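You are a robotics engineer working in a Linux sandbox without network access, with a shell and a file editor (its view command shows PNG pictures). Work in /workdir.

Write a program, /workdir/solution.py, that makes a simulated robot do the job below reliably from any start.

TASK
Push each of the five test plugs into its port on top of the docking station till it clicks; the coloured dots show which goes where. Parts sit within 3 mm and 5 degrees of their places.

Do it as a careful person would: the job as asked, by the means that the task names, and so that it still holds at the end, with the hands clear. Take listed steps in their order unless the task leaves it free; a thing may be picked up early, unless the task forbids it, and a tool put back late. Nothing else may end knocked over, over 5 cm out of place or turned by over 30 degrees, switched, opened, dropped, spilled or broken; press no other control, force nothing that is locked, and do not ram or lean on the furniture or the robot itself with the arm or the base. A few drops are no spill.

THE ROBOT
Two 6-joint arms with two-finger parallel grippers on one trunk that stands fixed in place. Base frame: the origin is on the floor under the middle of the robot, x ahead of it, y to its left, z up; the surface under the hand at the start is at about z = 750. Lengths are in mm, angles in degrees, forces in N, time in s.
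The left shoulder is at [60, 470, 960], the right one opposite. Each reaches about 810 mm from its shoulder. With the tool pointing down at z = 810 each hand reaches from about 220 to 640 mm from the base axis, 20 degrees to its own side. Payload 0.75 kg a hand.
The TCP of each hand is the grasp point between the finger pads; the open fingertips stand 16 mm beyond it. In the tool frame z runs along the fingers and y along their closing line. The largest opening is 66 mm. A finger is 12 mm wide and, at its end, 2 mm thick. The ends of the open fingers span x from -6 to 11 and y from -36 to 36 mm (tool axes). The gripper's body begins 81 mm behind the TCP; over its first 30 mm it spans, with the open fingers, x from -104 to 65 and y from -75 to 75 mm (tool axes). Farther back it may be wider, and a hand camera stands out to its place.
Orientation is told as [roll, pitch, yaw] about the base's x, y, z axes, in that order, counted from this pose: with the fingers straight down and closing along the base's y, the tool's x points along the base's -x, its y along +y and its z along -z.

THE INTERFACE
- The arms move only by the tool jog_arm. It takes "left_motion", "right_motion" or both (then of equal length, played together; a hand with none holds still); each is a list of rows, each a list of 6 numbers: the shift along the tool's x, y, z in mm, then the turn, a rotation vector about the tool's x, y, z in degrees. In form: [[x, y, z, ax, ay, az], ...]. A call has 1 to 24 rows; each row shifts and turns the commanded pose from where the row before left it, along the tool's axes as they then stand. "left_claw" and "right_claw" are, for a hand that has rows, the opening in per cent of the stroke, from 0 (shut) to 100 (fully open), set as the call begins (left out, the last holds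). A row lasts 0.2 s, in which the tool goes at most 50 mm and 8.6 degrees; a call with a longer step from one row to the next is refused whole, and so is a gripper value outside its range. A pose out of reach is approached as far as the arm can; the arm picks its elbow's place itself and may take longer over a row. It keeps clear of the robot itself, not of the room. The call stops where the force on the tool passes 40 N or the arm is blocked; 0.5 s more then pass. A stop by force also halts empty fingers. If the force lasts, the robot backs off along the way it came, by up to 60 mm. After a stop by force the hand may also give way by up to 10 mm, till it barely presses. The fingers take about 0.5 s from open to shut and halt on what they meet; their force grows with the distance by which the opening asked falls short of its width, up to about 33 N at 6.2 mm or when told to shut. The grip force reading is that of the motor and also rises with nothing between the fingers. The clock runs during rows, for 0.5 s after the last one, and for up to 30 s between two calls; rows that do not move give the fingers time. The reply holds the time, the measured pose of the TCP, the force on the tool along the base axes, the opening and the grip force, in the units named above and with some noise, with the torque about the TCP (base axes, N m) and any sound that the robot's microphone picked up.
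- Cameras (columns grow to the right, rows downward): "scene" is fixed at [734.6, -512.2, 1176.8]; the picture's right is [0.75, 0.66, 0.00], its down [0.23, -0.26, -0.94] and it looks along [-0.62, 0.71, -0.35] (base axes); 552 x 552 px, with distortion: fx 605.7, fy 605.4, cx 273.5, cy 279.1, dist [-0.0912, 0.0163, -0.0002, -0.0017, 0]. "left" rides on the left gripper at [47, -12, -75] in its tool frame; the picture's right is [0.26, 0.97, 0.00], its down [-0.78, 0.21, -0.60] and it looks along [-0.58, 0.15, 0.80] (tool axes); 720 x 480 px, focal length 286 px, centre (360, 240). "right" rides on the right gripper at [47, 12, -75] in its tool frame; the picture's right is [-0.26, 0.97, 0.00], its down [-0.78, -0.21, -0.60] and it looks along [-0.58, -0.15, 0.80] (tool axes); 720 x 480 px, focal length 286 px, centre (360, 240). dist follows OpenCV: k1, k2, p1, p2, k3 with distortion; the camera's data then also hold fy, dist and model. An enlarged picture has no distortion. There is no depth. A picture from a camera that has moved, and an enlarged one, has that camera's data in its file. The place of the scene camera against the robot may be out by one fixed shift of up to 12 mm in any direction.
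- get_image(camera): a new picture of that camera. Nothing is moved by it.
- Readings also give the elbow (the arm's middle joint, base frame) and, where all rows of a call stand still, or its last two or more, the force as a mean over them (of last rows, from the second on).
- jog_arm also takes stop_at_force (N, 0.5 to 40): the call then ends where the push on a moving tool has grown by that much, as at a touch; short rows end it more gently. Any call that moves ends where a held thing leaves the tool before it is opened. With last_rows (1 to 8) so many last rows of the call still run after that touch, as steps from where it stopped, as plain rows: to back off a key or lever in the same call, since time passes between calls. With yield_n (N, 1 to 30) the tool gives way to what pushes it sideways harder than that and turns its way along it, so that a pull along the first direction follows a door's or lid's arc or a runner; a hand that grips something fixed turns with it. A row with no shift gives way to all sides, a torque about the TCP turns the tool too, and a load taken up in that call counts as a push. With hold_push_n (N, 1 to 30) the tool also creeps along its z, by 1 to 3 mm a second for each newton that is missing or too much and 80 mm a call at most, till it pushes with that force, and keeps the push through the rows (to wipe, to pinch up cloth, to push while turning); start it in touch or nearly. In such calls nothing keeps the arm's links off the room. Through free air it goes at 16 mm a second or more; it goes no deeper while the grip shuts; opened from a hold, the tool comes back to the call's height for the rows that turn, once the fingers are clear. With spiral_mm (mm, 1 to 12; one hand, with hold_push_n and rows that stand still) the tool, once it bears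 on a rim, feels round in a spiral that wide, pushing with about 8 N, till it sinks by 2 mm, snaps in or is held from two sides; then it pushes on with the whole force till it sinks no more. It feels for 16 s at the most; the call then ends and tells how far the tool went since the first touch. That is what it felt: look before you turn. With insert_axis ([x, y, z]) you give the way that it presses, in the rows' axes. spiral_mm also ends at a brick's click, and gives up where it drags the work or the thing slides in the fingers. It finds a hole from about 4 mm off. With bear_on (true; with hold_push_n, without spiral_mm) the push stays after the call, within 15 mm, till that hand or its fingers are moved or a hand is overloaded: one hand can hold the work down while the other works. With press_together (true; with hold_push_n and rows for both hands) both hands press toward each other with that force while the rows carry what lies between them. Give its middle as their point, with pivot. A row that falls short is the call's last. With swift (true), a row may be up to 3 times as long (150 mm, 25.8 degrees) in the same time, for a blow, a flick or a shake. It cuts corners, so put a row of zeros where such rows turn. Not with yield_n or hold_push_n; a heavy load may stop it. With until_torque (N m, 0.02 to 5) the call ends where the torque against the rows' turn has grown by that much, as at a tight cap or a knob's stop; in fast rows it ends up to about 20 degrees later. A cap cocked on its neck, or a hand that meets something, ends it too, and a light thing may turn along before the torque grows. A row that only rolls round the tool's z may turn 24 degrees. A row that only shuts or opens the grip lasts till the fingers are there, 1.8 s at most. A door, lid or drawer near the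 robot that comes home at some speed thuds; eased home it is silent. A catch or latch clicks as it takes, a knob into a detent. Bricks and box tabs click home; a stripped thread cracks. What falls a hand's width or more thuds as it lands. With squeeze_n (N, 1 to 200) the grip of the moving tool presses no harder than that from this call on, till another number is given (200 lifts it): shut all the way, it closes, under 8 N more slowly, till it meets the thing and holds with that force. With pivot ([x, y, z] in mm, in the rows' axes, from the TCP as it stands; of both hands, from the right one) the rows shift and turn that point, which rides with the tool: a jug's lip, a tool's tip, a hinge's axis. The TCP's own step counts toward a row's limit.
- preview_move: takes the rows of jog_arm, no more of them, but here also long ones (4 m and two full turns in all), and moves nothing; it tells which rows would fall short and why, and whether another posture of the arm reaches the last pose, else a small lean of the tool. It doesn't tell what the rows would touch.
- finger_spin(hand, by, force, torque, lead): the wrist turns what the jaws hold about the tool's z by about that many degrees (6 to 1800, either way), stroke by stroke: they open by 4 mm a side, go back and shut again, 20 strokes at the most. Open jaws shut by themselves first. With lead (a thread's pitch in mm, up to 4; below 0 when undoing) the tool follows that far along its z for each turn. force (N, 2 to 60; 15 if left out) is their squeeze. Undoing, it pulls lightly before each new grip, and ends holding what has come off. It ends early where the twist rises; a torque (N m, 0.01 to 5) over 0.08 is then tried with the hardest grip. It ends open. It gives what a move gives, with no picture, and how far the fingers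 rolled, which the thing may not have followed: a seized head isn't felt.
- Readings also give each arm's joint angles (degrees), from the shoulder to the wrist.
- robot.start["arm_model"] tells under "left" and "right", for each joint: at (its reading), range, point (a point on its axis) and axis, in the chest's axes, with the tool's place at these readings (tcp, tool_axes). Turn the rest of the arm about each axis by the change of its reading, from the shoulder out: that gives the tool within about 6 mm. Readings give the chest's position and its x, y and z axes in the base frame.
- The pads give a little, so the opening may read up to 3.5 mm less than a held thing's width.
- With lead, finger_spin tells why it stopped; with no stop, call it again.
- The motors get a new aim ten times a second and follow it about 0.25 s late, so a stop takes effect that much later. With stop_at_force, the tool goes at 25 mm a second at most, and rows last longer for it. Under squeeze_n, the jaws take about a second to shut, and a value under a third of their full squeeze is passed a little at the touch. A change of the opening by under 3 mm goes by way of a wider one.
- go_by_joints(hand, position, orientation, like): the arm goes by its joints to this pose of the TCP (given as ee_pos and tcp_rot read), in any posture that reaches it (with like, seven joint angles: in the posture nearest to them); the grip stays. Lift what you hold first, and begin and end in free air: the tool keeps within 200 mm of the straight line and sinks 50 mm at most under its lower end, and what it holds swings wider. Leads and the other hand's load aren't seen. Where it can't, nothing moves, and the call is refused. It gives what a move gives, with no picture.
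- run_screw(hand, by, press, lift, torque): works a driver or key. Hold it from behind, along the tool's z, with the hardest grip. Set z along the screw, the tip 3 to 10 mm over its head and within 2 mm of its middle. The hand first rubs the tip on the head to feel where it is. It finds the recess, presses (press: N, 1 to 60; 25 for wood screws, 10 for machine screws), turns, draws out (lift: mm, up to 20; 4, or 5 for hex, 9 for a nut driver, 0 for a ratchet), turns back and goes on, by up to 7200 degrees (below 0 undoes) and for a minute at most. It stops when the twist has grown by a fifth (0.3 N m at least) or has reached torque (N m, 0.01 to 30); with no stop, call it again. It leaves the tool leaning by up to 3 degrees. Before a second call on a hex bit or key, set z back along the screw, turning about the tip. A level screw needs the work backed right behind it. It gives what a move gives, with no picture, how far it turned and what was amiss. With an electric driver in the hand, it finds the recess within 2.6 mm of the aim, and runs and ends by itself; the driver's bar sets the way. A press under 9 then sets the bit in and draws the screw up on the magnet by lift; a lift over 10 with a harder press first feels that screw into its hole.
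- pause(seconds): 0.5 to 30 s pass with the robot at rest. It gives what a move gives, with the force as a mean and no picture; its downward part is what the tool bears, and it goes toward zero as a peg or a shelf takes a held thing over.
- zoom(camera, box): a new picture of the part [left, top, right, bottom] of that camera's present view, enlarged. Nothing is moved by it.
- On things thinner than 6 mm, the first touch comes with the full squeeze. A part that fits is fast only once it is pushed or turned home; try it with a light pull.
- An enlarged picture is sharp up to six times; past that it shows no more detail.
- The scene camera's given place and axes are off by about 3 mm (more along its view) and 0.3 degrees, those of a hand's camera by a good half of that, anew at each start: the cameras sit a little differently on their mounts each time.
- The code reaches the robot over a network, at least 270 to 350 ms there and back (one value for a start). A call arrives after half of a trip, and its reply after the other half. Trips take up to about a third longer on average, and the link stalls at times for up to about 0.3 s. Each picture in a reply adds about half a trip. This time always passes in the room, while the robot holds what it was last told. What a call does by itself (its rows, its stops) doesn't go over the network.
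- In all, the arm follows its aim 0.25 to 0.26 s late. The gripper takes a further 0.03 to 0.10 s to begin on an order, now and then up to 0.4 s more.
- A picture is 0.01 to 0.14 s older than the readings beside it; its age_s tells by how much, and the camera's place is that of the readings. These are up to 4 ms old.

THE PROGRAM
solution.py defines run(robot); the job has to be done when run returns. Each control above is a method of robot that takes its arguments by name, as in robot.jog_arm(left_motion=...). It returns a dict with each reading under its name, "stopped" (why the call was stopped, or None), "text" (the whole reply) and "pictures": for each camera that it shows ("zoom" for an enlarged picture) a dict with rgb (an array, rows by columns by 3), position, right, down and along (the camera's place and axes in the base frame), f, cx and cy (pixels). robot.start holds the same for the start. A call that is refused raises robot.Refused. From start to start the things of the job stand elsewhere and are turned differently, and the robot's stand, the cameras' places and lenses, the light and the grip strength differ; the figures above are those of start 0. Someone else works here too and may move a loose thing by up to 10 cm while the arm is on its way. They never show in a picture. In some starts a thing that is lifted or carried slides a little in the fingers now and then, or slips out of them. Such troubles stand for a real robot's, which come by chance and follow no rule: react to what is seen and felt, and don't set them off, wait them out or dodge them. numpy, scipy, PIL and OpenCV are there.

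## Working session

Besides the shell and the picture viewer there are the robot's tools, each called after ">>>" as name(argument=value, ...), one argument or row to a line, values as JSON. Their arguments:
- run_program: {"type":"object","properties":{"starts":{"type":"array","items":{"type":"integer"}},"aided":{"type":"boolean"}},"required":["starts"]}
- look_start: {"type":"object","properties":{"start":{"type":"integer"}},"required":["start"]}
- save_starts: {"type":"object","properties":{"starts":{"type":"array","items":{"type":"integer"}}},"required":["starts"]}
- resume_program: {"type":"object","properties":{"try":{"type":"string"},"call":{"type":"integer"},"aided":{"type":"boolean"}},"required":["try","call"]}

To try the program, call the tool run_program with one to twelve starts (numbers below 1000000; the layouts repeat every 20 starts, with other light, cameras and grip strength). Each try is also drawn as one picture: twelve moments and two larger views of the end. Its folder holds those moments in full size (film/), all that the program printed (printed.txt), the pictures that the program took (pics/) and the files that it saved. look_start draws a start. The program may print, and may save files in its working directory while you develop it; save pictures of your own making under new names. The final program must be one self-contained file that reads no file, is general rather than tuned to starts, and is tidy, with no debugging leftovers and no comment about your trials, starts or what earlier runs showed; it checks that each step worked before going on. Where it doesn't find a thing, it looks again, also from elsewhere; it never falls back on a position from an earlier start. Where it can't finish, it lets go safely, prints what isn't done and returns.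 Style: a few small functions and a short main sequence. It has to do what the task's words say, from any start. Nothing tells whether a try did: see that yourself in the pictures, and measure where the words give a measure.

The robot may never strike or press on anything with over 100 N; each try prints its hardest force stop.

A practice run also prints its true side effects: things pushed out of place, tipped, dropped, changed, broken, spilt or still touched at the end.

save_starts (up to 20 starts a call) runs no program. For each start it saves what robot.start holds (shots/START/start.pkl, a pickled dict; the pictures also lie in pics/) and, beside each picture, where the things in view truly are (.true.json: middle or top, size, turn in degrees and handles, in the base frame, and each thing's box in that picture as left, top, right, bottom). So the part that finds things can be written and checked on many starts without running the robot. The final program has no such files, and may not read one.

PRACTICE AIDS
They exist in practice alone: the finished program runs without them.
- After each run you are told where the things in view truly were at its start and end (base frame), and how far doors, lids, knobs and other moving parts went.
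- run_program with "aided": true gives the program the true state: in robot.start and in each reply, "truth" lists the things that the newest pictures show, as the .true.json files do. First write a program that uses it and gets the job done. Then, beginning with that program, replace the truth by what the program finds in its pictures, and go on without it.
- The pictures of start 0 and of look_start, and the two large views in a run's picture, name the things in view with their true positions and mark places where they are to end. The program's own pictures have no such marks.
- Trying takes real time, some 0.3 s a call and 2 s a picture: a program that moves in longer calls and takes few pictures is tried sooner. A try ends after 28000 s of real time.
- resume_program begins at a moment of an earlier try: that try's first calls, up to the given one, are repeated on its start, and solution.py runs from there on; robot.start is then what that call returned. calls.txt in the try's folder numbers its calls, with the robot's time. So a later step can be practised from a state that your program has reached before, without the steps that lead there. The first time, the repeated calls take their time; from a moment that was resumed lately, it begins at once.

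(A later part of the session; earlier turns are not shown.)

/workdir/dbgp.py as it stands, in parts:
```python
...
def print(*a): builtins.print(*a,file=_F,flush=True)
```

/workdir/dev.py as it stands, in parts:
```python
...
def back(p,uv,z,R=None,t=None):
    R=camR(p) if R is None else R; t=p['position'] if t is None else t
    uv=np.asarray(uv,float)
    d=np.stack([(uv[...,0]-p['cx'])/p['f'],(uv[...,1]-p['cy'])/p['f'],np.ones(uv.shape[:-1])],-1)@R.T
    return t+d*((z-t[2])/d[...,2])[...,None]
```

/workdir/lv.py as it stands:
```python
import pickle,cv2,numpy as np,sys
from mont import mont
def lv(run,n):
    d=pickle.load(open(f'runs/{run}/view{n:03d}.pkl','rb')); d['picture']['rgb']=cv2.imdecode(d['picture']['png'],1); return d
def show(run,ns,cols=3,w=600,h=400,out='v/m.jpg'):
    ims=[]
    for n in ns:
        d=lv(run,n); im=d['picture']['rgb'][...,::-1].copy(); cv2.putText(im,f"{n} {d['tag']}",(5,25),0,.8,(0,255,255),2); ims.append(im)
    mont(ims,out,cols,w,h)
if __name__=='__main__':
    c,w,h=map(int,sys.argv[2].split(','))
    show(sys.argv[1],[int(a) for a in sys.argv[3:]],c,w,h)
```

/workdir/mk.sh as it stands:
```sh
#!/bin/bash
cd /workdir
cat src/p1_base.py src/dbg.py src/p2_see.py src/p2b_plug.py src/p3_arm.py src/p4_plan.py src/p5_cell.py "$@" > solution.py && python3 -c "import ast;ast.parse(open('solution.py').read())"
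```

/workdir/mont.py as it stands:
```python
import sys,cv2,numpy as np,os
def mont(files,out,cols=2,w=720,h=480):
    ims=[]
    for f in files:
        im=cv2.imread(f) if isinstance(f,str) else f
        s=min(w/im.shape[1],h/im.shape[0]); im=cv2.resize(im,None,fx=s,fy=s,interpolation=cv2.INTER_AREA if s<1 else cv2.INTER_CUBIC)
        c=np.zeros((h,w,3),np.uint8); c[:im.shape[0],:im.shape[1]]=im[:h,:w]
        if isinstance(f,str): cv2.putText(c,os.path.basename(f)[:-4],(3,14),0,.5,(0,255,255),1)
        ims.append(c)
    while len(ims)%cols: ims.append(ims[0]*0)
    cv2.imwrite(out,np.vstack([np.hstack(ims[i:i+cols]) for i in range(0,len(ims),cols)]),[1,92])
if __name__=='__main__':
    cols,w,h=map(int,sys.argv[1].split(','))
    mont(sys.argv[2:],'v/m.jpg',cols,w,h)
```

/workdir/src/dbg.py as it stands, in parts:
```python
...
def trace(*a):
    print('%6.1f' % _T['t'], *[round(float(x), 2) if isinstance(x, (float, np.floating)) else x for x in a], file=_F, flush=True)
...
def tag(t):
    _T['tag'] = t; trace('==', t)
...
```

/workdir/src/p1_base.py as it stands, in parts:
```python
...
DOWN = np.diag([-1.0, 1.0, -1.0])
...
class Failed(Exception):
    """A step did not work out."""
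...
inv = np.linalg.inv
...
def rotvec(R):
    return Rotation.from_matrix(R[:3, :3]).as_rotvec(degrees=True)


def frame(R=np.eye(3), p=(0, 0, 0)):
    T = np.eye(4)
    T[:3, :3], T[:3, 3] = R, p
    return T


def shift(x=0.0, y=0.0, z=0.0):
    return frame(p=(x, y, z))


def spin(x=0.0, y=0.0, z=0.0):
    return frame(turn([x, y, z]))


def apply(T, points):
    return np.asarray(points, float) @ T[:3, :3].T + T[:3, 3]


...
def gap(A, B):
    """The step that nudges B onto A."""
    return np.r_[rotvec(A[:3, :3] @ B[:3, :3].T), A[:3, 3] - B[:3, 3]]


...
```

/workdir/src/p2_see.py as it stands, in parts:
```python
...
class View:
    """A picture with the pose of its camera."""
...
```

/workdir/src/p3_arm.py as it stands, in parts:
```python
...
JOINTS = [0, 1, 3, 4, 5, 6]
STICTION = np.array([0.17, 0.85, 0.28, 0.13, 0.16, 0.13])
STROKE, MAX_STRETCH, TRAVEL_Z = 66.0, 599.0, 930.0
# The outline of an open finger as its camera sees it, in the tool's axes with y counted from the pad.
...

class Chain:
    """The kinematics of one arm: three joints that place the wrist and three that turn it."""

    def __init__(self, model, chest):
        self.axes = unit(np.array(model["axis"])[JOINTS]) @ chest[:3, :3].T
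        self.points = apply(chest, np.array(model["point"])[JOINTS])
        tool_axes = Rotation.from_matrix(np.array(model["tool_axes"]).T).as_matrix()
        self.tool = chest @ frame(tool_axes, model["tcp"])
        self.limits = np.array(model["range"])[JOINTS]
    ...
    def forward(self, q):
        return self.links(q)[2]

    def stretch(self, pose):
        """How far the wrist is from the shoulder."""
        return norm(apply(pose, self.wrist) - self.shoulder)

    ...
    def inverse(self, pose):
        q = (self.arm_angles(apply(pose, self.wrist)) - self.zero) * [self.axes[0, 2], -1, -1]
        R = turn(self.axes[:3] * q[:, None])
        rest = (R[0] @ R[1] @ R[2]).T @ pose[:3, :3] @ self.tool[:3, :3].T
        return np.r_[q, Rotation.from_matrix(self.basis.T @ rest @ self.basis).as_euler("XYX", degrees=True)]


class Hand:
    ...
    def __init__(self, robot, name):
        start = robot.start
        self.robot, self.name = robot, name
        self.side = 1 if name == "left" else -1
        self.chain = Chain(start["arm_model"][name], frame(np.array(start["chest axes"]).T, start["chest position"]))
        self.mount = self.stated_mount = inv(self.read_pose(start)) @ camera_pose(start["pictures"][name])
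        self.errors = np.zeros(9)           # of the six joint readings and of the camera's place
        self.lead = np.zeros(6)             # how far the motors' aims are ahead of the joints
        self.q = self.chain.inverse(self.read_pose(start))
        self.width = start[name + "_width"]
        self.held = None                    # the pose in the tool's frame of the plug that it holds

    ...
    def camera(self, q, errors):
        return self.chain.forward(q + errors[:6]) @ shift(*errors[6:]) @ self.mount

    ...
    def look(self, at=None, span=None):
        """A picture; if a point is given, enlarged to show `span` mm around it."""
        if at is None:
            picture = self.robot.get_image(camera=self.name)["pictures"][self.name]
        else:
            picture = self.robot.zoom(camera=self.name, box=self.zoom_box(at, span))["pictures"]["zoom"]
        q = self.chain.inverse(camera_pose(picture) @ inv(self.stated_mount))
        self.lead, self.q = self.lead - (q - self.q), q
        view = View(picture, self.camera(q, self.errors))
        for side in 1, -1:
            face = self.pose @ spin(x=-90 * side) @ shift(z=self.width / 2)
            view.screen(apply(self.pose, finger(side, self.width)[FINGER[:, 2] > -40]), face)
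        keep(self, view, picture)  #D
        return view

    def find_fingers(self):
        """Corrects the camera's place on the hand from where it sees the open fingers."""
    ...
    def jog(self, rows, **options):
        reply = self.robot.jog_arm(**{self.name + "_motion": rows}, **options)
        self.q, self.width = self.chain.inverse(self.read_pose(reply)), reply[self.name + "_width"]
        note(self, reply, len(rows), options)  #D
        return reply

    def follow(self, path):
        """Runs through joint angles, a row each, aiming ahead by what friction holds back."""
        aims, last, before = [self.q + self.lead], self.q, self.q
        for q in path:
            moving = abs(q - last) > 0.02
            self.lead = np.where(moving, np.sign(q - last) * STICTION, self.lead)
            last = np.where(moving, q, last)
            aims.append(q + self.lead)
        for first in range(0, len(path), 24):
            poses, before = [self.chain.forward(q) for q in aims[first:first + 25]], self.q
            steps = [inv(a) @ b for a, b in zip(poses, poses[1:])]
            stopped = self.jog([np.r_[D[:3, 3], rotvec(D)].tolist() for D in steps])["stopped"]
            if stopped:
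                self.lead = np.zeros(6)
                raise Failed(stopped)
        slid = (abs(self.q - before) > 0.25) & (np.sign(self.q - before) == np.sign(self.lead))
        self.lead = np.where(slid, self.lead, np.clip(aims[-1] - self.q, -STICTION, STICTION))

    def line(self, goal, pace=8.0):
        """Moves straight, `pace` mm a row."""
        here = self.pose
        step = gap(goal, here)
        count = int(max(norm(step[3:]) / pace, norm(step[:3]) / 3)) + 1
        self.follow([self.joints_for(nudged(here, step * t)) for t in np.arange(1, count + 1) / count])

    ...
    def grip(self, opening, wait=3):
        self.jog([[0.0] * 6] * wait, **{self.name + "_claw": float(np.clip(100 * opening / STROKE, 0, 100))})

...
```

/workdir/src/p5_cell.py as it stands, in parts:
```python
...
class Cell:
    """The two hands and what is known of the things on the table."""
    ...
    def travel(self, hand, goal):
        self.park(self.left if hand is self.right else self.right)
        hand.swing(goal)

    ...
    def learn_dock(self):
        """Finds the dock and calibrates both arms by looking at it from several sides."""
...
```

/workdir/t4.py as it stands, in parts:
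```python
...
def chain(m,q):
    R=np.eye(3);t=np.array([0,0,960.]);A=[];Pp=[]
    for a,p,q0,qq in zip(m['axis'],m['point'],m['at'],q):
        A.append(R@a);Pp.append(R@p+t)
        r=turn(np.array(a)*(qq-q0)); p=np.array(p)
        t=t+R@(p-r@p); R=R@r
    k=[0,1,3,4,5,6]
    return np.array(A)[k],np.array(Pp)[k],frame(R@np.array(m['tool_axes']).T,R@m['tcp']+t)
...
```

```bash
cd /workdir && python3 - <<'EOF'
import re
s=open('src/p3_arm.py').read()
s=s.replace('''STICTION = np.array([0.17, 0.85, 0.28, 0.13, 0.16, 0.13])
''','')
s=s.replace('''class Chain:''','''def play(q):
    """How far the motors' aims are from the joints at rest: the middle of that range, and its half width.
    Both grow with the load on the shoulder."""
    load = np.sin(np.radians(q[1]))
    return np.array([0, -1.6 * load, 0, 0, 0, 0]), np.array([0.16, 0.88 + 0.58 * load, 0.33, 0.13, 0.16, 0.13])


class Chain:''')
s=s.replace('''        self.lead = np.zeros(6)             # how far the motors' aims are ahead of the joints
''','''        self.pull = np.zeros(6)             # from -1 to 1: how nearly each motor overcomes its friction
''')
s=s.replace('''        self.lead, self.q = self.lead - (q - self.q), q
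        view = View(picture, self.camera(q, self.errors))''','''        self.q = q
        view = View(picture, self.camera(q, self.errors))''')
a=s.index('    def follow(self, path):'); b=s.index('    def line(self')
s=s[:a]+'''    def follow(self, path):
        """Runs through joint angles, a row each, aiming ahead by what friction and sag hold back."""
        aims, last, turned = [], self.q, self.q
        for q in [self.q, *path]:
            moving = abs(q - last) > 0.04
            turned = np.where(moving & ((q - last) * self.pull < 0), last, turned)
            self.pull, last = np.where(moving, np.sign(q - last), self.pull), np.where(moving, q, last)
            sag, friction = play(q)
            aims.append(q + sag + self.pull * friction)
        for first in range(0, len(path), 24):
            poses = [self.chain.forward(q) for q in aims[first:first + 25]]
            steps = [inv(a) @ b for a, b in zip(poses, poses[1:])]
            stopped = self.jog([np.r_[D[:3, 3], rotvec(D)].tolist() for D in steps])["stopped"]
            if stopped:
                self.pull = np.zeros(6)
                raise Failed(stopped)
        if path:  #D
            trace('      follow', self.name, 'pull', self.pull, 'run', path[-1] - turned, 'err', self.q - path[-1], 'xyz', gap(self.chain.forward(self.q), self.chain.forward(path[-1]))[3:], 'q2', self.q[1])  #D
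        sliding = (self.q - turned) * self.pull > 0.3
        self.pull = np.where(sliding, self.pull, np.clip((aims[-1] - sag - self.q) / friction, -1, 1))

'''+s[b:]
s=s.replace("        self.lead = np.zeros(6)\n        return bool","        self.pull = np.zeros(6)\n        return bool")
open('src/p3_arm.py','w').write(s)
EOF
grep -n "lead" src/p*.py
cat > src/e_line.py <<'EOF'

def run(robot):
    cell = Cell(robot)
    rng = np.random.default_rng(1)
    for hand, targets in ((cell.left, [(360, -140, 900, 45), (480, 90, 870, 45), (280, 170, 870, 0), (400, -30, 900, 20), (520, 250, 870, 0)]),
                          (cell.right, [(360, -230, 900, 10), (330, 60, 870, 50), (460, -100, 900, 20), (400, 110, 880, 50)])):
        for x, y, z, lean in targets:
            p = np.array([x, y, z]); d = p - hand.chain.shoulder
            pose = shift(*p) @ spin(z=np.degrees(np.arctan2(d[1], d[0]))) @ spin(y=-lean) @ frame(DOWN)
            tag('stretch %d' % hand.chain.stretch(shift(z=36) @ pose))
            cell.travel(hand, shift(z=36) @ pose)
            for h in (14, 8, 4, 3.5, 3.5, 3.5, 30, 6, 0):
                pose = shift(*rng.normal(size=2) * (1.5 if h > 7 else 0), 0) @ pose
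                hand.line(shift(z=h) @ pose, pace=5)
EOF
./mk.sh src/e_line.py
```

```text
src/p2b_plug.py:59:    """The strongest changes of colour across the given edges; with `colour`, those that lead out of it."""
```

>>> run_program(
  starts=[9],
)

```text
start 9: the program ran to its end; ended at 175 s after 105 calls; force stops 0; side effects: none; picture: runs/010_start9/film.png
truly, at the start (base frame, mm): red usb test plug middle [442.0, 34.0, 784.0], turned -8.0 degrees; yellow video test plug middle [455.0, 116.0, 768.0], turned 176.0 degrees; green network test plug middle [274.0, -28.0, 771.0], turned 74.0 degrees; blue charging test plug middle [363.0, 46.0, 783.0], turned -8.0 degrees; white audio test plug middle [304.0, 106.0, 755.0], turned -81.0 degrees; docking station middle [360.0, -145.0, 797.0], turned -90.0 degrees; test plug rack middle [403.0, 40.0, 761.0], turned -8.0 degrees; kitchen scale tare button middle [584.0, -240.0, 769.0], slid to -0.0 (shut 0.0, open 2.0); microfibre cloth middle [613.0, 88.0, 753.0]; kitchen scale middle [670.0, -185.0, 759.0], turned -90.0 degrees
truly, at the end (base frame, mm): red usb test plug middle [442.0, 34.0, 784.0], turned -8.0 degrees; yellow video test plug middle [455.0, 116.0, 768.0], turned 176.0 degrees; green network test plug middle [274.0, -28.0, 771.0], turned 74.0 degrees; blue charging test plug middle [363.0, 46.0, 783.0], turned -8.0 degrees; white audio test plug middle [304.0, 106.0, 755.0], turned -81.0 degrees; test plug rack middle [403.0, 40.0, 761.0], turned -8.0 degrees; microfibre cloth middle [613.0, 88.0, 753.0]; docking station middle [360.0, -145.0, 797.0], turned -90.0 degrees; steel screw dish middle [750.0, 150.0, 765.0], turned -90.0 degrees; laptop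 bottom cover middle [610.0, 393.0, 752.0], turned -95.0 degrees; kitchen scale middle [670.0, -185.0, 759.0], turned -90.0 degrees
truly, parts that move: kitchen scale tare button slides from 0 (shut) to 2 (open) mm: -0 at the start, -0 to -0 on the way, -0 at the end; fume fan switch slides from 0 (shut) to 12 (open) mm: 0 at the start, 0 to 0 on the way, 0 at the end; fume fan rotor turns from 0 (shut) to 360 (open) degrees: -0 at the start, -0 to -0 on the way, -0 at the end
```

```bash
cd /workdir && grep -v jog runs/010_start9/dbg.txt | sed -e 's/ *follow//; s/  */ /g' | cut -c1-190 | python3 -c "
import sys,re
for l in sys.stdin:
    m=re.findall(r'\[([^\]]*)\]',l)
    if len(m)<4: print(l.strip()); continue
    a=[[float(x) for x in k.split()] for k in m]
    print('  pull %5.2f %5.2f run %6.2f %6.2f err %5.2f %5.2f %5.2f xyz %5.1f %5.1f %5.1f'%(a[0][1],a[0][2],a[1][1],a[1][2],a[2][1],a[2][2],a[2][4],*a[3]), l.split('q2')[1].strip())
" | head -75
```

```text
0.0 == stretch 551
  pull -1.00  1.00 run -36.65  42.34 err  0.59  0.47 -0.26 xyz  -0.7   0.5  -5.3 -13.92
  pull  1.00 -1.00 run  28.40 -22.81 err -0.05  0.33  0.12 xyz  -0.3   1.5  -2.2 42.17
  pull  1.00  1.00 run   1.16   1.95 err  0.05 -0.45  0.50 xyz   0.2  -0.4   1.6 43.38
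  pull  1.00  1.00 run   0.81   0.04 err  0.01  0.33 -0.33 xyz   0.6   0.8  -1.7 44.19
  pull  1.00 -1.00 run   0.27  -0.05 err  0.17 -0.45  0.38 xyz  -0.2  -0.9   0.4 44.63
  pull -1.00  1.00 run  -0.14   0.49 err -0.03  0.17 -0.24 xyz  -0.1   0.0  -0.3 44.46
  pull -0.97 -1.00 run   0.03  -0.17 err -0.10 -0.04  0.24 xyz  -0.9  -0.1   0.9 44.4
  pull  1.00  1.00 run   0.10   0.04 err -0.07 -0.16 -0.27 xyz   0.1  -1.5   2.7 44.43
  pull -1.00 -1.00 run  -1.67  -1.83 err  0.35 -0.03 -0.11 xyz  -0.6  -0.5  -3.6 43.1
  pull  1.00  1.00 run   1.16   1.97 err -0.15 -0.36  0.51 xyz  -1.0  -0.8   3.2 44.11
  pull  1.00  1.00 run   0.57   0.76 err  0.05 -0.05  0.01 xyz   1.1   0.4  -0.2 44.73
21.3 == stretch 434
  pull -1.00 -1.00 run  -1.82  -2.15 err -0.08  0.74 -0.86 xyz   1.3   1.3  -2.5 42.83
  pull -1.00  1.00 run -21.69  36.88 err  0.16 -0.05  0.50 xyz  -0.6   0.9  -2.4 21.3
  pull  1.00  1.00 run   2.70   1.77 err  0.21 -0.57  0.26 xyz   0.9  -2.3   1.2 23.69
  pull  1.00  1.00 run   2.06   1.78 err -0.13  0.10 -0.18 xyz  -0.5  -0.6   1.0 25.62
  pull  1.00  1.00 run   0.85   0.05 err -0.12  0.20 -0.38 xyz  -0.9  -1.0   0.8 26.35
  pull  1.00 -1.00 run   0.58  -0.06 err  0.08  0.05  0.08 xyz   0.5   1.4  -1.3 27.0
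  pull  1.00 -1.00 run  -0.02  -0.04 err  0.02  0.07  0.12 xyz  -0.8   0.1  -0.9 27.0
  pull  0.98 -1.00 run  -0.02  -0.07 err  0.07 -0.02  0.16 xyz  -1.0  -0.6  -0.9 27.05
  pull -1.00 -0.94 run  -0.07   0.02 err  0.08 -0.10  0.13 xyz   0.9   0.7  -0.4 27.06
  pull -1.00 -1.00 run  -2.47  -1.94 err -0.14  0.44 -0.50 xyz  -0.9   0.5  -0.4 24.45
  pull  1.00  1.00 run   2.76   0.60 err -0.12 -0.21  0.14 xyz   0.4  -1.1   2.3 27.09
  pull  1.00  1.00 run   0.81   0.42 err  0.04 -0.12 -0.23 xyz   1.1  -0.5   0.9 27.94
40.3 == stretch 399
  pull -1.00 -1.00 run  -5.86  -2.78 err  0.33 -0.13  0.30 xyz   0.6   1.1  -3.1 22.41
  pull -1.00  1.00 run -15.09   8.93 err -0.00  0.26 -0.45 xyz  -0.3  -0.4  -1.2 7.31
  pull  1.00  1.00 run   2.27   2.81 err -0.23  0.04  0.39 xyz  -1.1   0.9   1.3 9.06
  pull  1.00  1.00 run   2.56   1.47 err -0.01 -0.22  0.22 xyz   1.4   0.3   1.0 11.61
  pull  1.00  1.00 run   0.62   0.67 err -0.08  0.08  0.00 xyz   0.0   0.5   0.2 12.14
  pull  1.00  1.00 run   0.50   0.21 err  0.13 -0.07 -0.05 xyz   0.5  -0.2  -0.5 12.77
  pull -1.00  1.00 run  -0.07   0.11 err -0.14  0.25 -0.52 xyz  -0.6  -0.9  -0.2 12.56
  pull  1.00 -1.00 run   0.14  -0.25 err -0.13  0.08 -0.05 xyz  -1.6  -1.0   0.5 12.57
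  pull  1.00 -1.00 run   0.13  -0.08 err  0.07 -0.19  0.23 xyz   0.3  -0.2   0.4 12.76
  pull -1.00 -1.00 run  -2.77  -1.79 err  0.20 -0.09  0.09 xyz   0.4   0.3  -0.9 10.2
  pull  1.00  1.00 run   2.15   2.03 err  0.10 -0.55  0.36 xyz   1.9  -1.2   1.8 12.44
  pull  1.00  1.00 run   0.54   0.98 err -0.03  0.12  0.02 xyz  -1.1   0.2  -0.3 12.95
59.7 == stretch 560
  pull -1.00 -1.00 run  -5.20  -4.85 err -0.12  0.44 -0.22 xyz  -0.9   1.4  -1.3 7.62
  pull  1.00 -1.00 run  32.17 -51.38 err  0.16 -0.74  0.49 xyz   1.4  -0.4   2.5 39.95
  pull  1.00  1.00 run   1.10   2.70 err -0.34  0.41  0.14 xyz  -0.0   2.2   0.9 40.71
  pull  1.00 -1.00 run   0.79  -0.06 err  0.19 -0.44  0.45 xyz   0.2  -0.1   0.2 41.69
  pull  1.00  1.00 run  -0.02   0.90 err  0.01  0.38 -0.59 xyz   1.2   0.4  -1.8 41.68
  pull  0.99 -1.00 run   0.01  -0.32 err -0.02  0.06 -0.14 xyz   1.9   1.0  -0.0 41.68
  pull  1.00 -1.00 run   0.02  -0.06 err  0.07 -0.15  0.28 xyz  -0.6   0.0  -0.1 41.76
  pull -1.00  1.00 run  -0.07   0.15 err  0.04 -0.21  0.17 xyz  -0.6  -0.8   0.7 41.74
  pull -1.00 -1.00 run  -1.22  -2.77 err -0.30  0.63 -0.94 xyz  -0.9  -1.6   0.2 40.23
  pull  1.00  1.00 run   1.17   2.41 err -0.23 -0.11  0.44 xyz   0.3   1.1   2.6 41.17
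  pull  1.00  1.00 run   0.50   0.78 err  0.46 -0.47  0.72 xyz  -0.1   0.9  -2.7 42.13
78.5 == stretch 530
  pull -1.00 -1.00 run  -1.10  -3.41 err -0.27  0.43 -0.76 xyz   0.3  -1.0   1.0 40.76
  pull -1.00  1.00 run  -7.60  10.42 err -0.16  0.42 -0.45 xyz  -0.3  -0.3  -0.7 33.0
  pull  1.00  1.00 run   1.22   3.36 err  0.19 -0.49  0.70 xyz  -0.3   0.1   0.8 34.42
  pull  1.00  1.00 run   0.72   3.23 err -0.13  0.41 -0.48 xyz  -0.4  -0.3  -0.9 35.01
  pull  1.00  1.00 run   0.47   0.19 err  0.02 -0.06  0.24 xyz  -0.7  -0.1   0.1 35.5
  pull  1.00  1.00 run   0.25   0.38 err  0.20 -0.53  0.42 xyz   0.9  -0.2   0.8 35.95
  pull -1.00  1.00 run  -0.17   0.57 err -0.18  0.41 -0.42 xyz  -0.4   0.0  -0.4 35.6
  pull  1.00 -1.00 run   0.18  -0.41 err -0.16  0.10 -0.14 xyz  -0.4  -1.3   0.9 35.62
  pull  1.00 -1.00 run   0.16  -0.10 err -0.04 -0.05 -0.01 xyz   0.7   0.7   0.6 35.74
  pull -1.00 -1.00 run  -1.42  -2.64 err  0.07  0.23 -0.00 xyz  -0.8   1.1  -1.8 34.39
  pull  1.00  1.00 run   1.38   1.98 err  0.16 -0.65  0.49 xyz   0.9  -1.3   1.8 35.93
  pull  1.00  1.00 run   0.24   1.13 err  0.00  0.06 -0.06 xyz  -0.4  -0.6  -0.3 36.17
97.6 == stretch 389
  pull -1.00 -1.00 run  -3.10  -5.62 err -0.16  0.67 -0.81 xyz   0.4   1.0  -2.0 32.91
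  pull -1.00  1.00 run -47.42  45.40 err  0.50 -0.13  0.12 xyz   0.8   0.6  -1.8 -14.01
  pull  1.00 -1.00 run  17.12  -2.62 err  0.09 -0.30  0.51 xyz  -0.3   0.2   0.7 3.29
  pull  1.00  1.00 run   1.99   2.28 err -0.36 -0.02 -0.12 xyz   1.3  -0.3   2.6 4.92
  pull  1.00  1.00 run   0.85   0.67 err  0.22 -0.15  0.13 xyz  -0.2   0.6  -0.8 6.0
  pull  1.00  1.00 run   0.16   0.51 err  0.10  0.08 -0.18 xyz   0.1  -0.1  -1.0 6.27
  pull -1.00  1.00 run  -0.06  -0.04 err -0.01  0.12  0.09 xyz  -0.4  -1.2  -0.6 6.2
  pull -0.99 -1.00 run   0.01  -0.12 err -0.26  0.15  0.11 xyz  -0.5  -1.1   0.9 5.95
  pull  1.00 -1.00 run   0.26  -0.15 err -0.22  0.07 -0.15 xyz  -0.1   0.6   1.2 5.99
  pull -1.00 -1.00 run  -2.07  -2.76 err  0.06  0.26 -0.32 xyz  -1.0   0.6  -1.6 3.99
  pull  1.00  1.00 run   2.06   2.11 err -0.23 -0.05 -0.02 xyz   0.1   0.8   1.8 5.82Exception ignored on flushing sys.stdout:
BrokenPipeError: [Errno 32] Broken pipe
```

```bash
cd /workdir && grep -B4 -A5 "hold_push" runs/008_start0/dbg.txt | grep -v "view\|==" | sed -e "s/'insert_axis': \[[^]]*\]//" | cut -c1-420 | grep -v "claw" ; tail -22 runs/008_start0/dbg.txt | grep TRUTH | cut -c1-150
```

```text
 142.6    miss [-0.08  0.33 -2.95] [ 0.24 -0.05 -0.16]
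 142.6    TRUTH [([359.0, -148.0, 863.0], 90.0, 0)] dock [[360.0, -145.0, 797.0]]
 161.7       jog l 2 {'hold_push_n': 20, 'spiral_mm': 4, } [ 364.89 -143.32  879.18] F [ 4.8 -5.2 13.3] w 12.6  the left tool went since the first touch: [2.8, 0.9, -0.3]
 161.7    PRESSED green False [-3.73 -3.99 13.63]
 161.7    TRUTH [([363.0, -150.0, 857.0], 90.0, 1)] dock [[360.0, -145.0, 797.0]]
 163.9       jog l 7  [ 362.48 -138.7   877.8 ] F [-3.5  3.1 -3.3] w 12.6  
 165.2       jog l 2  [ 360.34 -138.87  879.01] F [-0.2  1.  -5.6] w 12.6  
--
 169.2    miss [-0.07  0.58 -3.62] [ 0.46  0.11 -0.1 ]
 169.2    TRUTH [([360.0, -146.0, 864.0], 90.0, 1)] dock [[360.0, -145.0, 797.0]]
 183.1       jog l 2 {'hold_push_n': 25, 'spiral_mm': 5, } [ 361.82 -145.84  865.9 ] F [-2.9  5.6  1.3] w 12.6 stopped in row 2 (left hand): it sank and bears again, or is held from two sides; the commanded pose is now the measured one the left tool went since the first touch: [-1.8, -3.4, -13.6]
 183.1    PRESSED green False [-8.62 -0.89  0.45]
 183.1    TRUTH [([360.0, -150.0, 847.0], 91.0, 15)] dock [[360.0, -147.0, 797.0]]
 185.4       jog l 7  [ 359.79 -143.02  867.08] F [  0.   -2.  -12.1] w 12.6  
 187.1       jog l 4  [ 361.22 -140.71  905.45] F [-1.4  0.6 -5.9] w 12.6  
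--
 196.3       jog l 1  [ 361.63 -131.03  876.76] F [-6.2 10.3  2.8] w 12.6  
 196.3    TRUTH [([359.0, -137.0, 856.0], 90.0, 7)] dock [[360.0, -136.0, 797.0]]
 202.6       jog l 2 {'hold_push_n': 30, 'spiral_mm': 6, } [ 363.13 -137.86  864.96] F [-4.9  7.4  3.2] w 12.6 stopped in row 2 (left hand): it sank and bears again, or is held from two sides; the commanded pose is now the measured one the left tool went since the first touch: [0.8, -4.9, -6.0] | heard: snap
 202.6    PRESSED green True [-7.08 -1.86  3.72]
 202.6    TRUTH [([361.0, -143.0, 845.0], 89.0, 9)] dock [[360.0, -141.0, 797.0]]
 209.3       jog l 6  [ 363.13 -136.07  884.41] F [ 4.2 -5.5 -5.9] w 25.1  
--
 256.3    miss [-0.25  0.3  -0.73] [ 0.06 -0.11  0.17]
 256.3    TRUTH [([360.0, -96.0, 856.0], -90.0, 0)] dock [[360.0, -141.0, 797.0]]
 261.9       jog r 2 {'hold_push_n': 20, 'spiral_mm': 4, } [361.18 -89.4  865.4 ] F [ 0.  -1.1  5.5] w 10.6 stopped in row 2 (right hand): it sank and bears again, or is held from two sides; the commanded pose is now the measured one the right tool went since the first touch: [-0.2, -0.7, -8.2] | heard: snap
 261.9    PRESSED yellow True [-0.47 -1.04  2.79]
 261.9    TRUTH [([361.0, -96.0, 846.0], -91.0, 1)] dock [[360.0, -141.0, 797.0]]
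 267.6       jog r 6  [361.44 -90.37 890.33] F [ 0.1  0.4 -5.9] w 22.8  
--
 317.2    miss [-0.46  0.16 -0.86] [ 0.42 -0.05 -0.19]
 317.2    TRUTH [([360.0, -54.0, 860.0], -90.0, 1)] dock [[360.0, -141.0, 797.0]]
 325.9       jog l 2 {'hold_push_n': 20, 'spiral_mm': 4, } [359.79 -51.56 867.56] F [-3.5  4.8 -0.1] w 7.8 stopped in row 2 (left hand): it sank and bears again, or is held from two sides; the commanded pose is now the measured one the left tool went since the first touch: [-1.2, 0.8, -9.1] | heard: snap
 325.9    PRESSED red True [1.11 0.3  1.18]
 325.9    TRUTH [([360.0, -55.0, 849.0], -90.0, 1)] dock [[360.0, -142.0, 797.0]]
 332.6       jog l 6  [358.78 -49.76 886.72] F [-1.   1.1 -5.9] w 19.8  
--
 458.8    miss [0.42 0.68 1.39] [-0.09  0.16 -0.04]
 458.8    TRUTH [([361.0, -231.0, 859.0], 96.0, 3)] dock [[360.0, -142.0, 797.0]]
 463.6       jog r 2 {'hold_push_n': 20, 'spiral_mm': 4, } [ 358.26 -228.07  864.42] F [-3.4 -2.8  1. ] w 9.3 stopped in row 2 (right hand): it sank and bears again, or is held from two sides; the commanded pose is now the measured one the right tool went since the first touch: [1.4, -0.1, -5.1] | heard: snap
 463.6    PRESSED white True [ 0.58 -2.04  0.36]
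 463.6    TRUTH [([363.0, -230.0, 843.0], 96.0, 4)] dock [[361.0, -142.0, 797.0]]
 469.2       jog r 6  [ 358.24 -229.32  891.69] F [ 0.  -2.4 -6.4] w 21.6  
 559.6    TRUTH [([360.0, -143.0, 846.0], 90.0, 3)] dock [[360.0, -142.0, 797.0]]
 559.6    TRUTH [([360.0, -54.0, 849.0], -90.0, 1)] dock [[360.0, -142.0, 797.0]]
 559.6    TRUTH [([360.0, -230.0, 843.0], 97.0, 1)] dock [[360.0, -142.0, 797.0]]
 559.6    TRUTH [([360.0, -98.0, 846.0], -91.0, 0)] dock [[360.0, -142.0, 797.0]]
```

```bash
cd /workdir && cat > t34.py <<'EOF'
exec(open('ld.py').read())
for run in ('009_start0',):
  L=pickle.load(open(f'runs/{run}/log.pkl','rb'))
  for hand in ('left','right'):
    D=[d for d in L if d['hand']==hand]
    w=np.array([d['what'] for d in D]); seg=np.cumsum(w=='move')
    e=np.array([d['qa']-d['q'] for d in D])
    def Jac(d):
        ax,pt,T=d['links']; return np.r_[np.cross(ax,T[:3,3]-pt).T/1000,ax.T]
    W=np.array([np.r_[d['F'],d['T']] for d in D]); tau=np.array([Jac(d).T@x for d,x in zip(D,W)])
    for s in (1,2,3):
        m=seg==s
        A=np.c_[e[m],np.ones(m.sum())]
        c,res,_,_=np.linalg.lstsq(A,tau[m],rcond=None)
        print(hand,s,'resid',(tau[m]-A@c).std(0),'tau sd',tau[m].std(0),'W sd',W[m].std(0)); 
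        if hand=='left': print(c.T)
EOF
python3 t34.py
```

```text
left 1 resid [0.23 0.44 1.15 0.1  0.51 0.02] tau sd [0.28 1.23 2.09 0.16 1.12 0.04] W sd [5.42 2.39 3.38 0.1  0.17 0.04]
[[-0.79 -0.01 -0.13 -0.43 -0.21  0.1  -0.09]
 [ 0.58 -0.81 -2.28  0.04 -0.94 -0.08 -0.05]
 [ 0.6   0.62 -4.82 -0.47 -2.2  -0.67  0.15]
 [-0.46 -0.01 -0.06 -0.56 -0.08 -0.06 -0.13]
 [-0.19  0.82 -2.12 -0.31 -1.19 -0.24  0.15]
 [-0.04 -0.01 -0.01 -0.13  0.01 -0.07 -0.03]]
left 2 resid [0.31 0.57 1.07 0.1  0.57 0.03] tau sd [0.39 1.52 2.35 0.13 1.49 0.04] W sd [7.22 3.1  2.75 0.11 0.17 0.03]
[[-0.87 -0.01 -0.24 -0.7  -0.29  0.13 -0.23]
 [ 1.25 -0.87 -2.89 -1.1  -2.03 -1.03 -0.54]
 [ 2.05  0.87 -5.13 -2.08 -4.42 -1.56  0.19]
 [-0.31 -0.   -0.06 -0.42 -0.08 -0.12 -0.11]
 [ 0.81  0.93 -2.8  -0.97 -2.62 -0.51  0.33]
 [-0.03  0.    0.01 -0.15  0.01 -0.1  -0.02]]
left 3 resid [0.31 0.63 1.33 0.05 0.63 0.05] tau sd [0.4  1.68 2.13 0.06 1.09 0.06] W sd [8.06 1.11 2.68 0.06 0.19 0.03]
[[-1.34 -0.04 -0.14  0.14 -0.17  0.46 -0.24]
 [-0.51 -1.12 -2.15  0.37 -2.07  0.29 -0.57]
 [-0.39  0.89 -3.71 -0.33 -5.15 -0.09  0.35]
 [-0.13  0.   -0.01 -0.16 -0.01 -0.12 -0.11]
 [-0.18  0.66 -1.82 -0.28 -2.66 -0.14  0.27]
 [ 0.02  0.01 -0.   -0.17 -0.   -0.17 -0.08]]
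right 1 resid [0.2  0.34 0.99 0.11 0.46 0.02] tau sd [0.27 1.05 1.98 0.17 1.06 0.04] W sd [5.14 2.21 2.78 0.1  0.18 0.04]
right 2 resid [0.25 0.45 0.91 0.09 0.48 0.04] tau sd [0.38 1.42 1.94 0.13 1.24 0.05] W sd [5.99 2.67 2.59 0.12 0.19 0.03]
right 3 resid [0.35 0.65 1.34 0.06 0.6  0.05] tau sd [0.47 1.91 2.01 0.07 0.95 0.06] W sd [6.56 1.12 3.07 0.07 0.21 0.04]
```

```bash
cd /workdir && cat > src/e_press.py <<'EOF'

def run(robot):
    cell = Cell(robot)
    hand = cell.left
    hand.grip(0)
    tip = np.array([5, 0, 16.0])
    for x, y, lean in [(400, 300, 0), (400, 300, 50), (540, 240, 45)]:
        p = np.array([x, y, 750.0]); d = p - hand.chain.shoulder
        out = spin(z=np.degrees(np.arctan2(d[1], d[0])))
        pose = shift(*p) @ out @ spin(y=-lean) @ frame(DOWN) @ shift(*-tip)
        tag('lean %d stretch %d' % (lean, hand.chain.stretch(pose)))
        cell.travel(hand, shift(z=40) @ pose)
        def show(what, r, T0, q0):
            g = gap(hand.pose, T0)
            trace('  ', what, 'tip', (apply(hand.pose, tip) - apply(T0, tip)) @ out[:3, :3], 'rot', g[:3] @ out[:3, :3], 'dq', hand.q - q0, 'F', np.array(r['left_force']) @ out[:3, :3], 'T', np.array(r['left_ft_torque']) @ out[:3, :3], 'z', apply(hand.pose, tip)[2])
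        for opt in (dict(hold_push_n=10), dict(hold_push_n=20), dict(hold_push_n=10, spiral_mm=2), dict(hold_push_n=20, spiral_mm=2), None):
            hand.line(shift(z=30) @ pose); hand.line(shift(z=18) @ pose); hand.line(shift(z=12) @ pose)
            T0, q0 = hand.pose, hand.q
            if opt:
                r = hand.jog([[0.0] * 6] * (2 if 'spiral_mm' in opt else 15), insert_axis=(-hand.pose[2, :3]).tolist(), **opt)
                show(opt, r, T0, q0)
                r = hand.jog([[0.0] * 6] * 2); show('after', r, T0, q0)
                hand.pull = np.zeros(6)
            else:
                for k in range(9):
                    r = hand.jog([[*(-2.5 * T0[2, :3]), 0, 0, 0]] * 2 + [[0.0] * 6] * 2)
                    trace('      e', hand.chain.inverse(shift(z=-5 * (k + 1)) @ T0) - hand.q)
                    show('plain %d' % (5 * k + 5), r, T0, q0)
                    if r['stopped']: break
                hand.jog([[*(10 * T0[2, :3]), 0, 0, 0]] * 5)
EOF
./mk.sh src/e_press.py
```

```text
(no output)
```

>>> run_program(
  starts=[0],
)

```text
start 0: the program crashed; ended at 115 s after 39 calls; force stops 1, the hardest at 41 N; side effects: none; picture: runs/011_start0/film.png
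truly, at the start (base frame, mm): red usb test plug middle [421.0, 27.0, 784.0], turned 1.0 degrees; yellow video test plug middle [241.0, 34.0, 768.0], turned -62.0 degrees; green network test plug middle [481.0, 89.0, 771.0], turned 102.0 degrees; blue charging test plug middle [341.0, 27.0, 783.0], turned 1.0 degrees; white audio test plug middle [331.0, 192.0, 755.0], turned 160.0 degrees; docking station middle [360.0, -145.0, 797.0], turned -90.0 degrees; test plug rack middle [381.0, 27.0, 761.0], turned 1.0 degrees; kitchen scale tare button middle [584.0, -240.0, 769.0], slid to -0.0 (shut 0.0, open 2.0); microfibre cloth middle [613.0, 88.0, 753.0]; kitchen scale middle [670.0, -185.0, 759.0], turned -90.0 degrees; laptop bottom cover middle [610.0, 393.0, 752.0], turned -95.0 degrees
truly, at the end (base frame, mm): red usb test plug middle [421.0, 27.0, 784.0], turned 1.0 degrees; yellow video test plug middle [241.0, 34.0, 768.0], turned -62.0 degrees; green network test plug middle [481.0, 89.0, 771.0], turned 102.0 degrees; blue charging test plug middle [341.0, 27.0, 783.0], turned 1.0 degrees; white audio test plug middle [331.0, 192.0, 755.0], turned 160.0 degrees; laptop bottom cover middle [610.0, 393.0, 752.0], turned -95.0 degrees; test plug rack middle [381.0, 27.0, 761.0], turned 1.0 degrees; docking station middle [360.0, -145.0, 797.0], turned -90.0 degrees; microfibre cloth middle [613.0, 88.0, 753.0]; kitchen scale tare button middle [584.0, -240.0, 769.0], slid to -0.0 (shut 0.0, open 2.0); steel screw dish middle [750.0, 150.0, 765.0], turned -90.0 degrees; bit holder cover middle [759.0, 473.0, 794.0], turned -90.0 degrees; mains adapter middle [788.0, 320.0, 765.0], turned -93.0 degrees
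truly, parts that move: kitchen scale tare button slides from 0 (shut) to 2 (open) mm: -0 at the start, -0 to -0 on the way, -0 at the end
Traceback (most recent call last):
  File "solution.py", line 1149, in run
    cell.travel(hand, shift(z=40) @ pose)
    ~~~~~~~~~~~^^^^^^^^^^^^^^^^^^^^^^^^^^
  File "solution.py", line 1055, in travel
    hand.swing(goal)
    ~~~~~~~~~~^^^^^^
  File "solution.py", line 781, in swing
    self.follow(down)
    ~~~~~~~~~~~^^^^^^
  File "solution.py", line 739, in follow
    stopped = self.jog([np.r_[D[:3, 3], rotvec(D)].tolist() for D in steps])["stopped"]
              ~~~~~~~~^^^^^^^^^^^^^^^^^^^^^^^^^^^^^^^^^^^^^^^^^^^^^^^^^^^^^^
  File "solution.py", line 722, in jog
    reply = self.robot.jog_arm(**{self.name + "_motion": rows}, **options)
Refused: row 1 steps farther than a row can; nothing moved
```

```bash
cd /workdir && grep -v "follow" runs/011_start0/dbg.txt | sed -e "s/'insert_axis': \[[^]]*\]//; s/  */ /g" | grep -v "jog l [0-9]* \[.*[0-9] *$" | cut -c1-330; tail -5 runs/011_start0/dbg.txt | cut -c1-250
```

```text
 1.8 jog l 3 {'left_claw': 0.0} [ 350. 229.42 1084.6 ] F [-1. 0.4 -1.4] w 0.3 
 1.8 == lean 0 stretch 385
 6.5 jog r 19 [ 331.7 -399.31 1015.7 ] F [8.4 2.7 2.9] w 66.2 
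 20.2 jog l 15 {, 'hold_push_n': 10} [404.3 298.4 765.7] F [-3.1 1.5 18.4] w 0.3 
 20.2 {'hold_push_n': 10} tip [ 0.3 0.35 -12.41] rot [ 0. -0.1 0.1] dq [-0.05 1.79 0.11 0.01 -2. 0.04] F [-3.44 -0.04 18.4 ] T [-0.02 0.36 0.02] z 749.71
 21.4 after tip [ 0.28 0.44 -12.42] rot [ 0. -0.2 0.1] dq [-0.07 1.74 0.21 0.01 -2.15 0.03] F [-4.38 -1.07 17.7 ] T [ 0.01 0.33 -0.04] z 749.7
 29.1 jog l 15 {, 'hold_push_n': 20} [406.3 298.8 765.7] F [-3.6 3.4 25.9] w 0.3 
 29.1 {'hold_push_n': 20} tip [ -0.63 0.15 -12.2 ] rot [0.1 0. 0.1] dq [ 0.03 1.69 0.24 -0.16 -1.94 0.26] F [-4.74 1.43 25.9 ] T [-0.04 0.68 0.04] z 749.65
 30.5 after tip [ -0.67 0.24 -12.2 ] rot [0.1 0. 0.1] dq [ 0.02 1.69 0.25 -0.16 -1.94 0.24] F [-5.23 0.63 25.7 ] T [-0.05 0.68 0.03] z 749.65
 52.6 jog l 2 {, 'hold_push_n': 10, 'spiral_mm': 2} [405. 297.5 766. ] F [ 6.6 -0.3 13.8] w 0.3 the left tool went since the first touch: [0.2, -0.1, 0.1]
 52.6 {'hold_push_n': 10, 'spiral_mm': 2} tip [ -1.17 0.44 -11.35] rot [ 0.1 -0.6 0.4] dq [-0.01 1.22 0.92 -0.17 -2.74 0.52] F [ 6.04 2.68 13.8 ] T [ 0.1 0.32 -0.01] z 749.93
 53.9 after tip [ -1.17 0.45 -11.35] rot [ 0.1 -0.6 0.3] dq [-0.01 1.22 0.92 -0.17 -2.74 0.42] F [ 5.32 2.55 14.3 ] T [ 0.08 0.35 -0.05] z 749.93
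 76.2 jog l 2 {, 'hold_push_n': 20, 'spiral_mm': 2} [406.7 297.7 766.1] F [-1.8 1.4 10.8] w 0.3 the left tool went since the first touch: [-0.1, -0.1, 0.3]
 76.2 {'hold_push_n': 20, 'spiral_mm': 2} tip [ 0.88 0.59 -13.34] rot [ 0.3 -1.7 0.41] dq [ 0.08 1.26 1.45 -0.53 -4.4 0.91] F [-2.24 0.45 10.8 ] T [ 0.02 -0.16 -0.01] z 749.94
 77.5 after tip [ 0.85 0.59 -13.43] rot [ 0.3 -1.6 0.41] dq [ 0.08 1.31 1.37 -0.53 -4.27 0.91] F [-1.3 1.25 11.8 ] T [ 0.04 -0.16 -0.03] z 749.84
 83.3 e [-0.06 -0.13 0.08 0. -0.15 0.04]
 83.3 plain 5 tip [-0.41 -0.39 -5.58] rot [-0. 0.2 -0.1] dq [ 0.06 0.85 -0.03 -0. -0.62 -0.04] F [2.06 1.03 3.9 ] T [-0. 0.25 0.02] z 755.73
 85.0 e [-0.05 -0.22 0.04 0. -0.13 0.25]
 85.0 plain 10 tip [ -0.93 -0.29 -11.27] rot [ 0. 0.3 -0.3] dq [ 0.05 1.67 0.03 -0. -1.4 -0.25] F [-0.18 -0.98 7. ] T [-0.03 0.24 0.04] z 750.04
 86.6 e [-0.04 0.52 -0.01 0. -0.72 0.26]
 86.6 plain 15 tip [ -0.82 -0.24 -11.48] rot [-0. 0.2 -0.3] dq [ 0.04 1.66 0.1 -0. -1.56 -0.26] F [-4.2 2.15 15.9 ] T [-0.04 0.36 0.08] z 749.83
 88.3 e [-0.02 1.25 -0.03 0. -1.32 0.38]
 88.3 plain 20 tip [ -0.52 -0.1 -11.69] rot [ 0. 0.1 -0.4] dq [ 0.02 1.68 0.12 -0. -1.7 -0.38] F [-12.61 1.75 29.4 ] T [-0.03 0.5 0.04] z 749.62
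 89.8 jog l 4 [404.3 300.8 766.3] F [ 0.3 -1.2 0.5] w 0.3 stopped in row 4 (left hand): the force on the tool passed its limit at 41 N (the readings are from after the stop); the commanded pose is now the measured one stops so far: 1, the hardest at 41 N
 89.8 e [ 0.17 2.09 -0.01 0.32 -2.18 0.33]
 89.8 plain 25 tip [ -0.38 1.92 -10.99] rot [ 0.2 0.1 -0.4] dq [-0.17 1.6 0.08 -0.32 -1.58 -0.33] F [ 0.8 -0.94 0.5 ] T [ 0.05 0.12 -0.05] z 750.32
 91.7 jog l 5 [398.5 302.8 805. ] F [-0.9 1.8 -6.9] w 0.3 stops so far: 1, the hardest at 41 N
 91.7 == lean 50 stretch 228
 94.4 jog l 9 [401. 299.4 944.8] F [ 0.2 -0.8 -6.6] w 0.3 stops so far: 1, the hardest at 41 N
 100.7 jog l 24 [370.89 207.34 959.76] F [10.7 -4.7 -0.1] w 0.3 stops so far: 1, the hardest at 41 N
 106.4 jog l 24 [ 425.9 198.48 1017.32] F [11. -3.2 -2.5] w 0.3 stops so far: 1, the hardest at 41 N
 112.1 jog l 24 [401.63 297.25 939.46] F [ 9.4 -5. -3.5] w 0.3 stops so far: 1, the hardest at 41 N
 114.8 jog l 9 [397.93 305.85 932.66] F [ 8.2 -3.8 -3.1] w 0.3 stops so far: 1, the hardest at 41 N
 100.7       jog l 24  [370.89 207.34 959.76] F [10.7 -4.7 -0.1] w 0.3  stops so far: 1, the hardest at 41 N
 106.4       jog l 24  [ 425.9   198.48 1017.32] F [11.  -3.2 -2.5] w 0.3  stops so far: 1, the hardest at 41 N
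 112.1       jog l 24  [401.63 297.25 939.46] F [ 9.4 -5.  -3.5] w 0.3  stops so far: 1, the hardest at 41 N
 114.8       jog l 9  [397.93 305.85 932.66] F [ 8.2 -3.8 -3.1] w 0.3  stops so far: 1, the hardest at 41 N
 114.8       follow left pull [ 1. -1.  1.  1. -1.  1.] run [  0.16 -18.61  41.9    0.07 -65.45 180.4 ] err [ -0.85   0.45  -0.43 356.3    1.1   -5.6 ] xyz [6.16 1.91 2.74] q2 -10.51
```

```bash
cd /workdir && python3 - <<'EOF'
s=open('src/e_press.py').read()
s=s.replace("    hand = cell.left\n","    hand = cell.left\n    for h in cell.hands: h.find_fingers()\n    cell.learn_dock()\n")
s=s.replace("for x, y, lean in [(400, 300, 0), (400, 300, 50), (540, 240, 45)]:","for x, y, z, lean in [(450, 200, 750, 50), (*apply(cell.dock, [0, 22, 0]), 45)]:")
s=s.replace("p = np.array([x, y, 750.0])","p = np.array([x, y, z])")
s=s.replace("hand.line(shift(z=12) @ pose)","hand.line(shift(z=8) @ pose)")
open('src/e_press.py','w').write(s)
EOF
./mk.sh src/e_press.py
```

```text
(no output)
```

>>> run_program(
  starts=[0],
)

```text
start 0: the program ran to its end; ended at 249 s after 95 calls; force stops 1, the hardest at 40 N; side effects: pt dock is still touched; picture: runs/012_start0/film.png
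truly, at the start (base frame, mm): red usb test plug middle [421.0, 27.0, 784.0], turned 1.0 degrees; yellow video test plug middle [241.0, 34.0, 768.0], turned -62.0 degrees; green network test plug middle [481.0, 89.0, 771.0], turned 102.0 degrees; blue charging test plug middle [341.0, 27.0, 783.0], turned 1.0 degrees; white audio test plug middle [331.0, 192.0, 755.0], turned 160.0 degrees; docking station middle [360.0, -145.0, 797.0], turned -90.0 degrees; test plug rack middle [381.0, 27.0, 761.0], turned 1.0 degrees; kitchen scale tare button middle [584.0, -240.0, 769.0], slid to -0.0 (shut 0.0, open 2.0); microfibre cloth middle [613.0, 88.0, 753.0]; kitchen scale middle [670.0, -185.0, 759.0], turned -90.0 degrees; laptop bottom cover middle [610.0, 393.0, 752.0], turned -95.0 degrees
truly, at the end (base frame, mm): red usb test plug middle [421.0, 27.0, 784.0], turned 1.0 degrees; yellow video test plug middle [241.0, 34.0, 768.0], turned -62.0 degrees; green network test plug middle [481.0, 89.0, 771.0], turned 102.0 degrees; blue charging test plug middle [341.0, 27.0, 783.0], turned 1.0 degrees; white audio test plug middle [331.0, 192.0, 755.0], turned 160.0 degrees; docking station middle [360.0, -143.0, 797.0], turned -90.0 degrees; test plug rack middle [381.0, 27.0, 761.0], turned 1.0 degrees; kitchen scale tare button middle [584.0, -240.0, 769.0], slid to -0.0 (shut 0.0, open 2.0); kitchen scale middle [670.0, -185.0, 759.0], turned -90.0 degrees; microfibre cloth middle [613.0, 88.0, 753.0]
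truly, parts that move: kitchen scale tare button slides from 0 (shut) to 2 (open) mm: -0 at the start, -0 to -0 on the way, -0 at the end; fume fan rotor turns from 0 (shut) to 360 (open) degrees: -0 at the start, -0 to -0 on the way, -0 at the end
```

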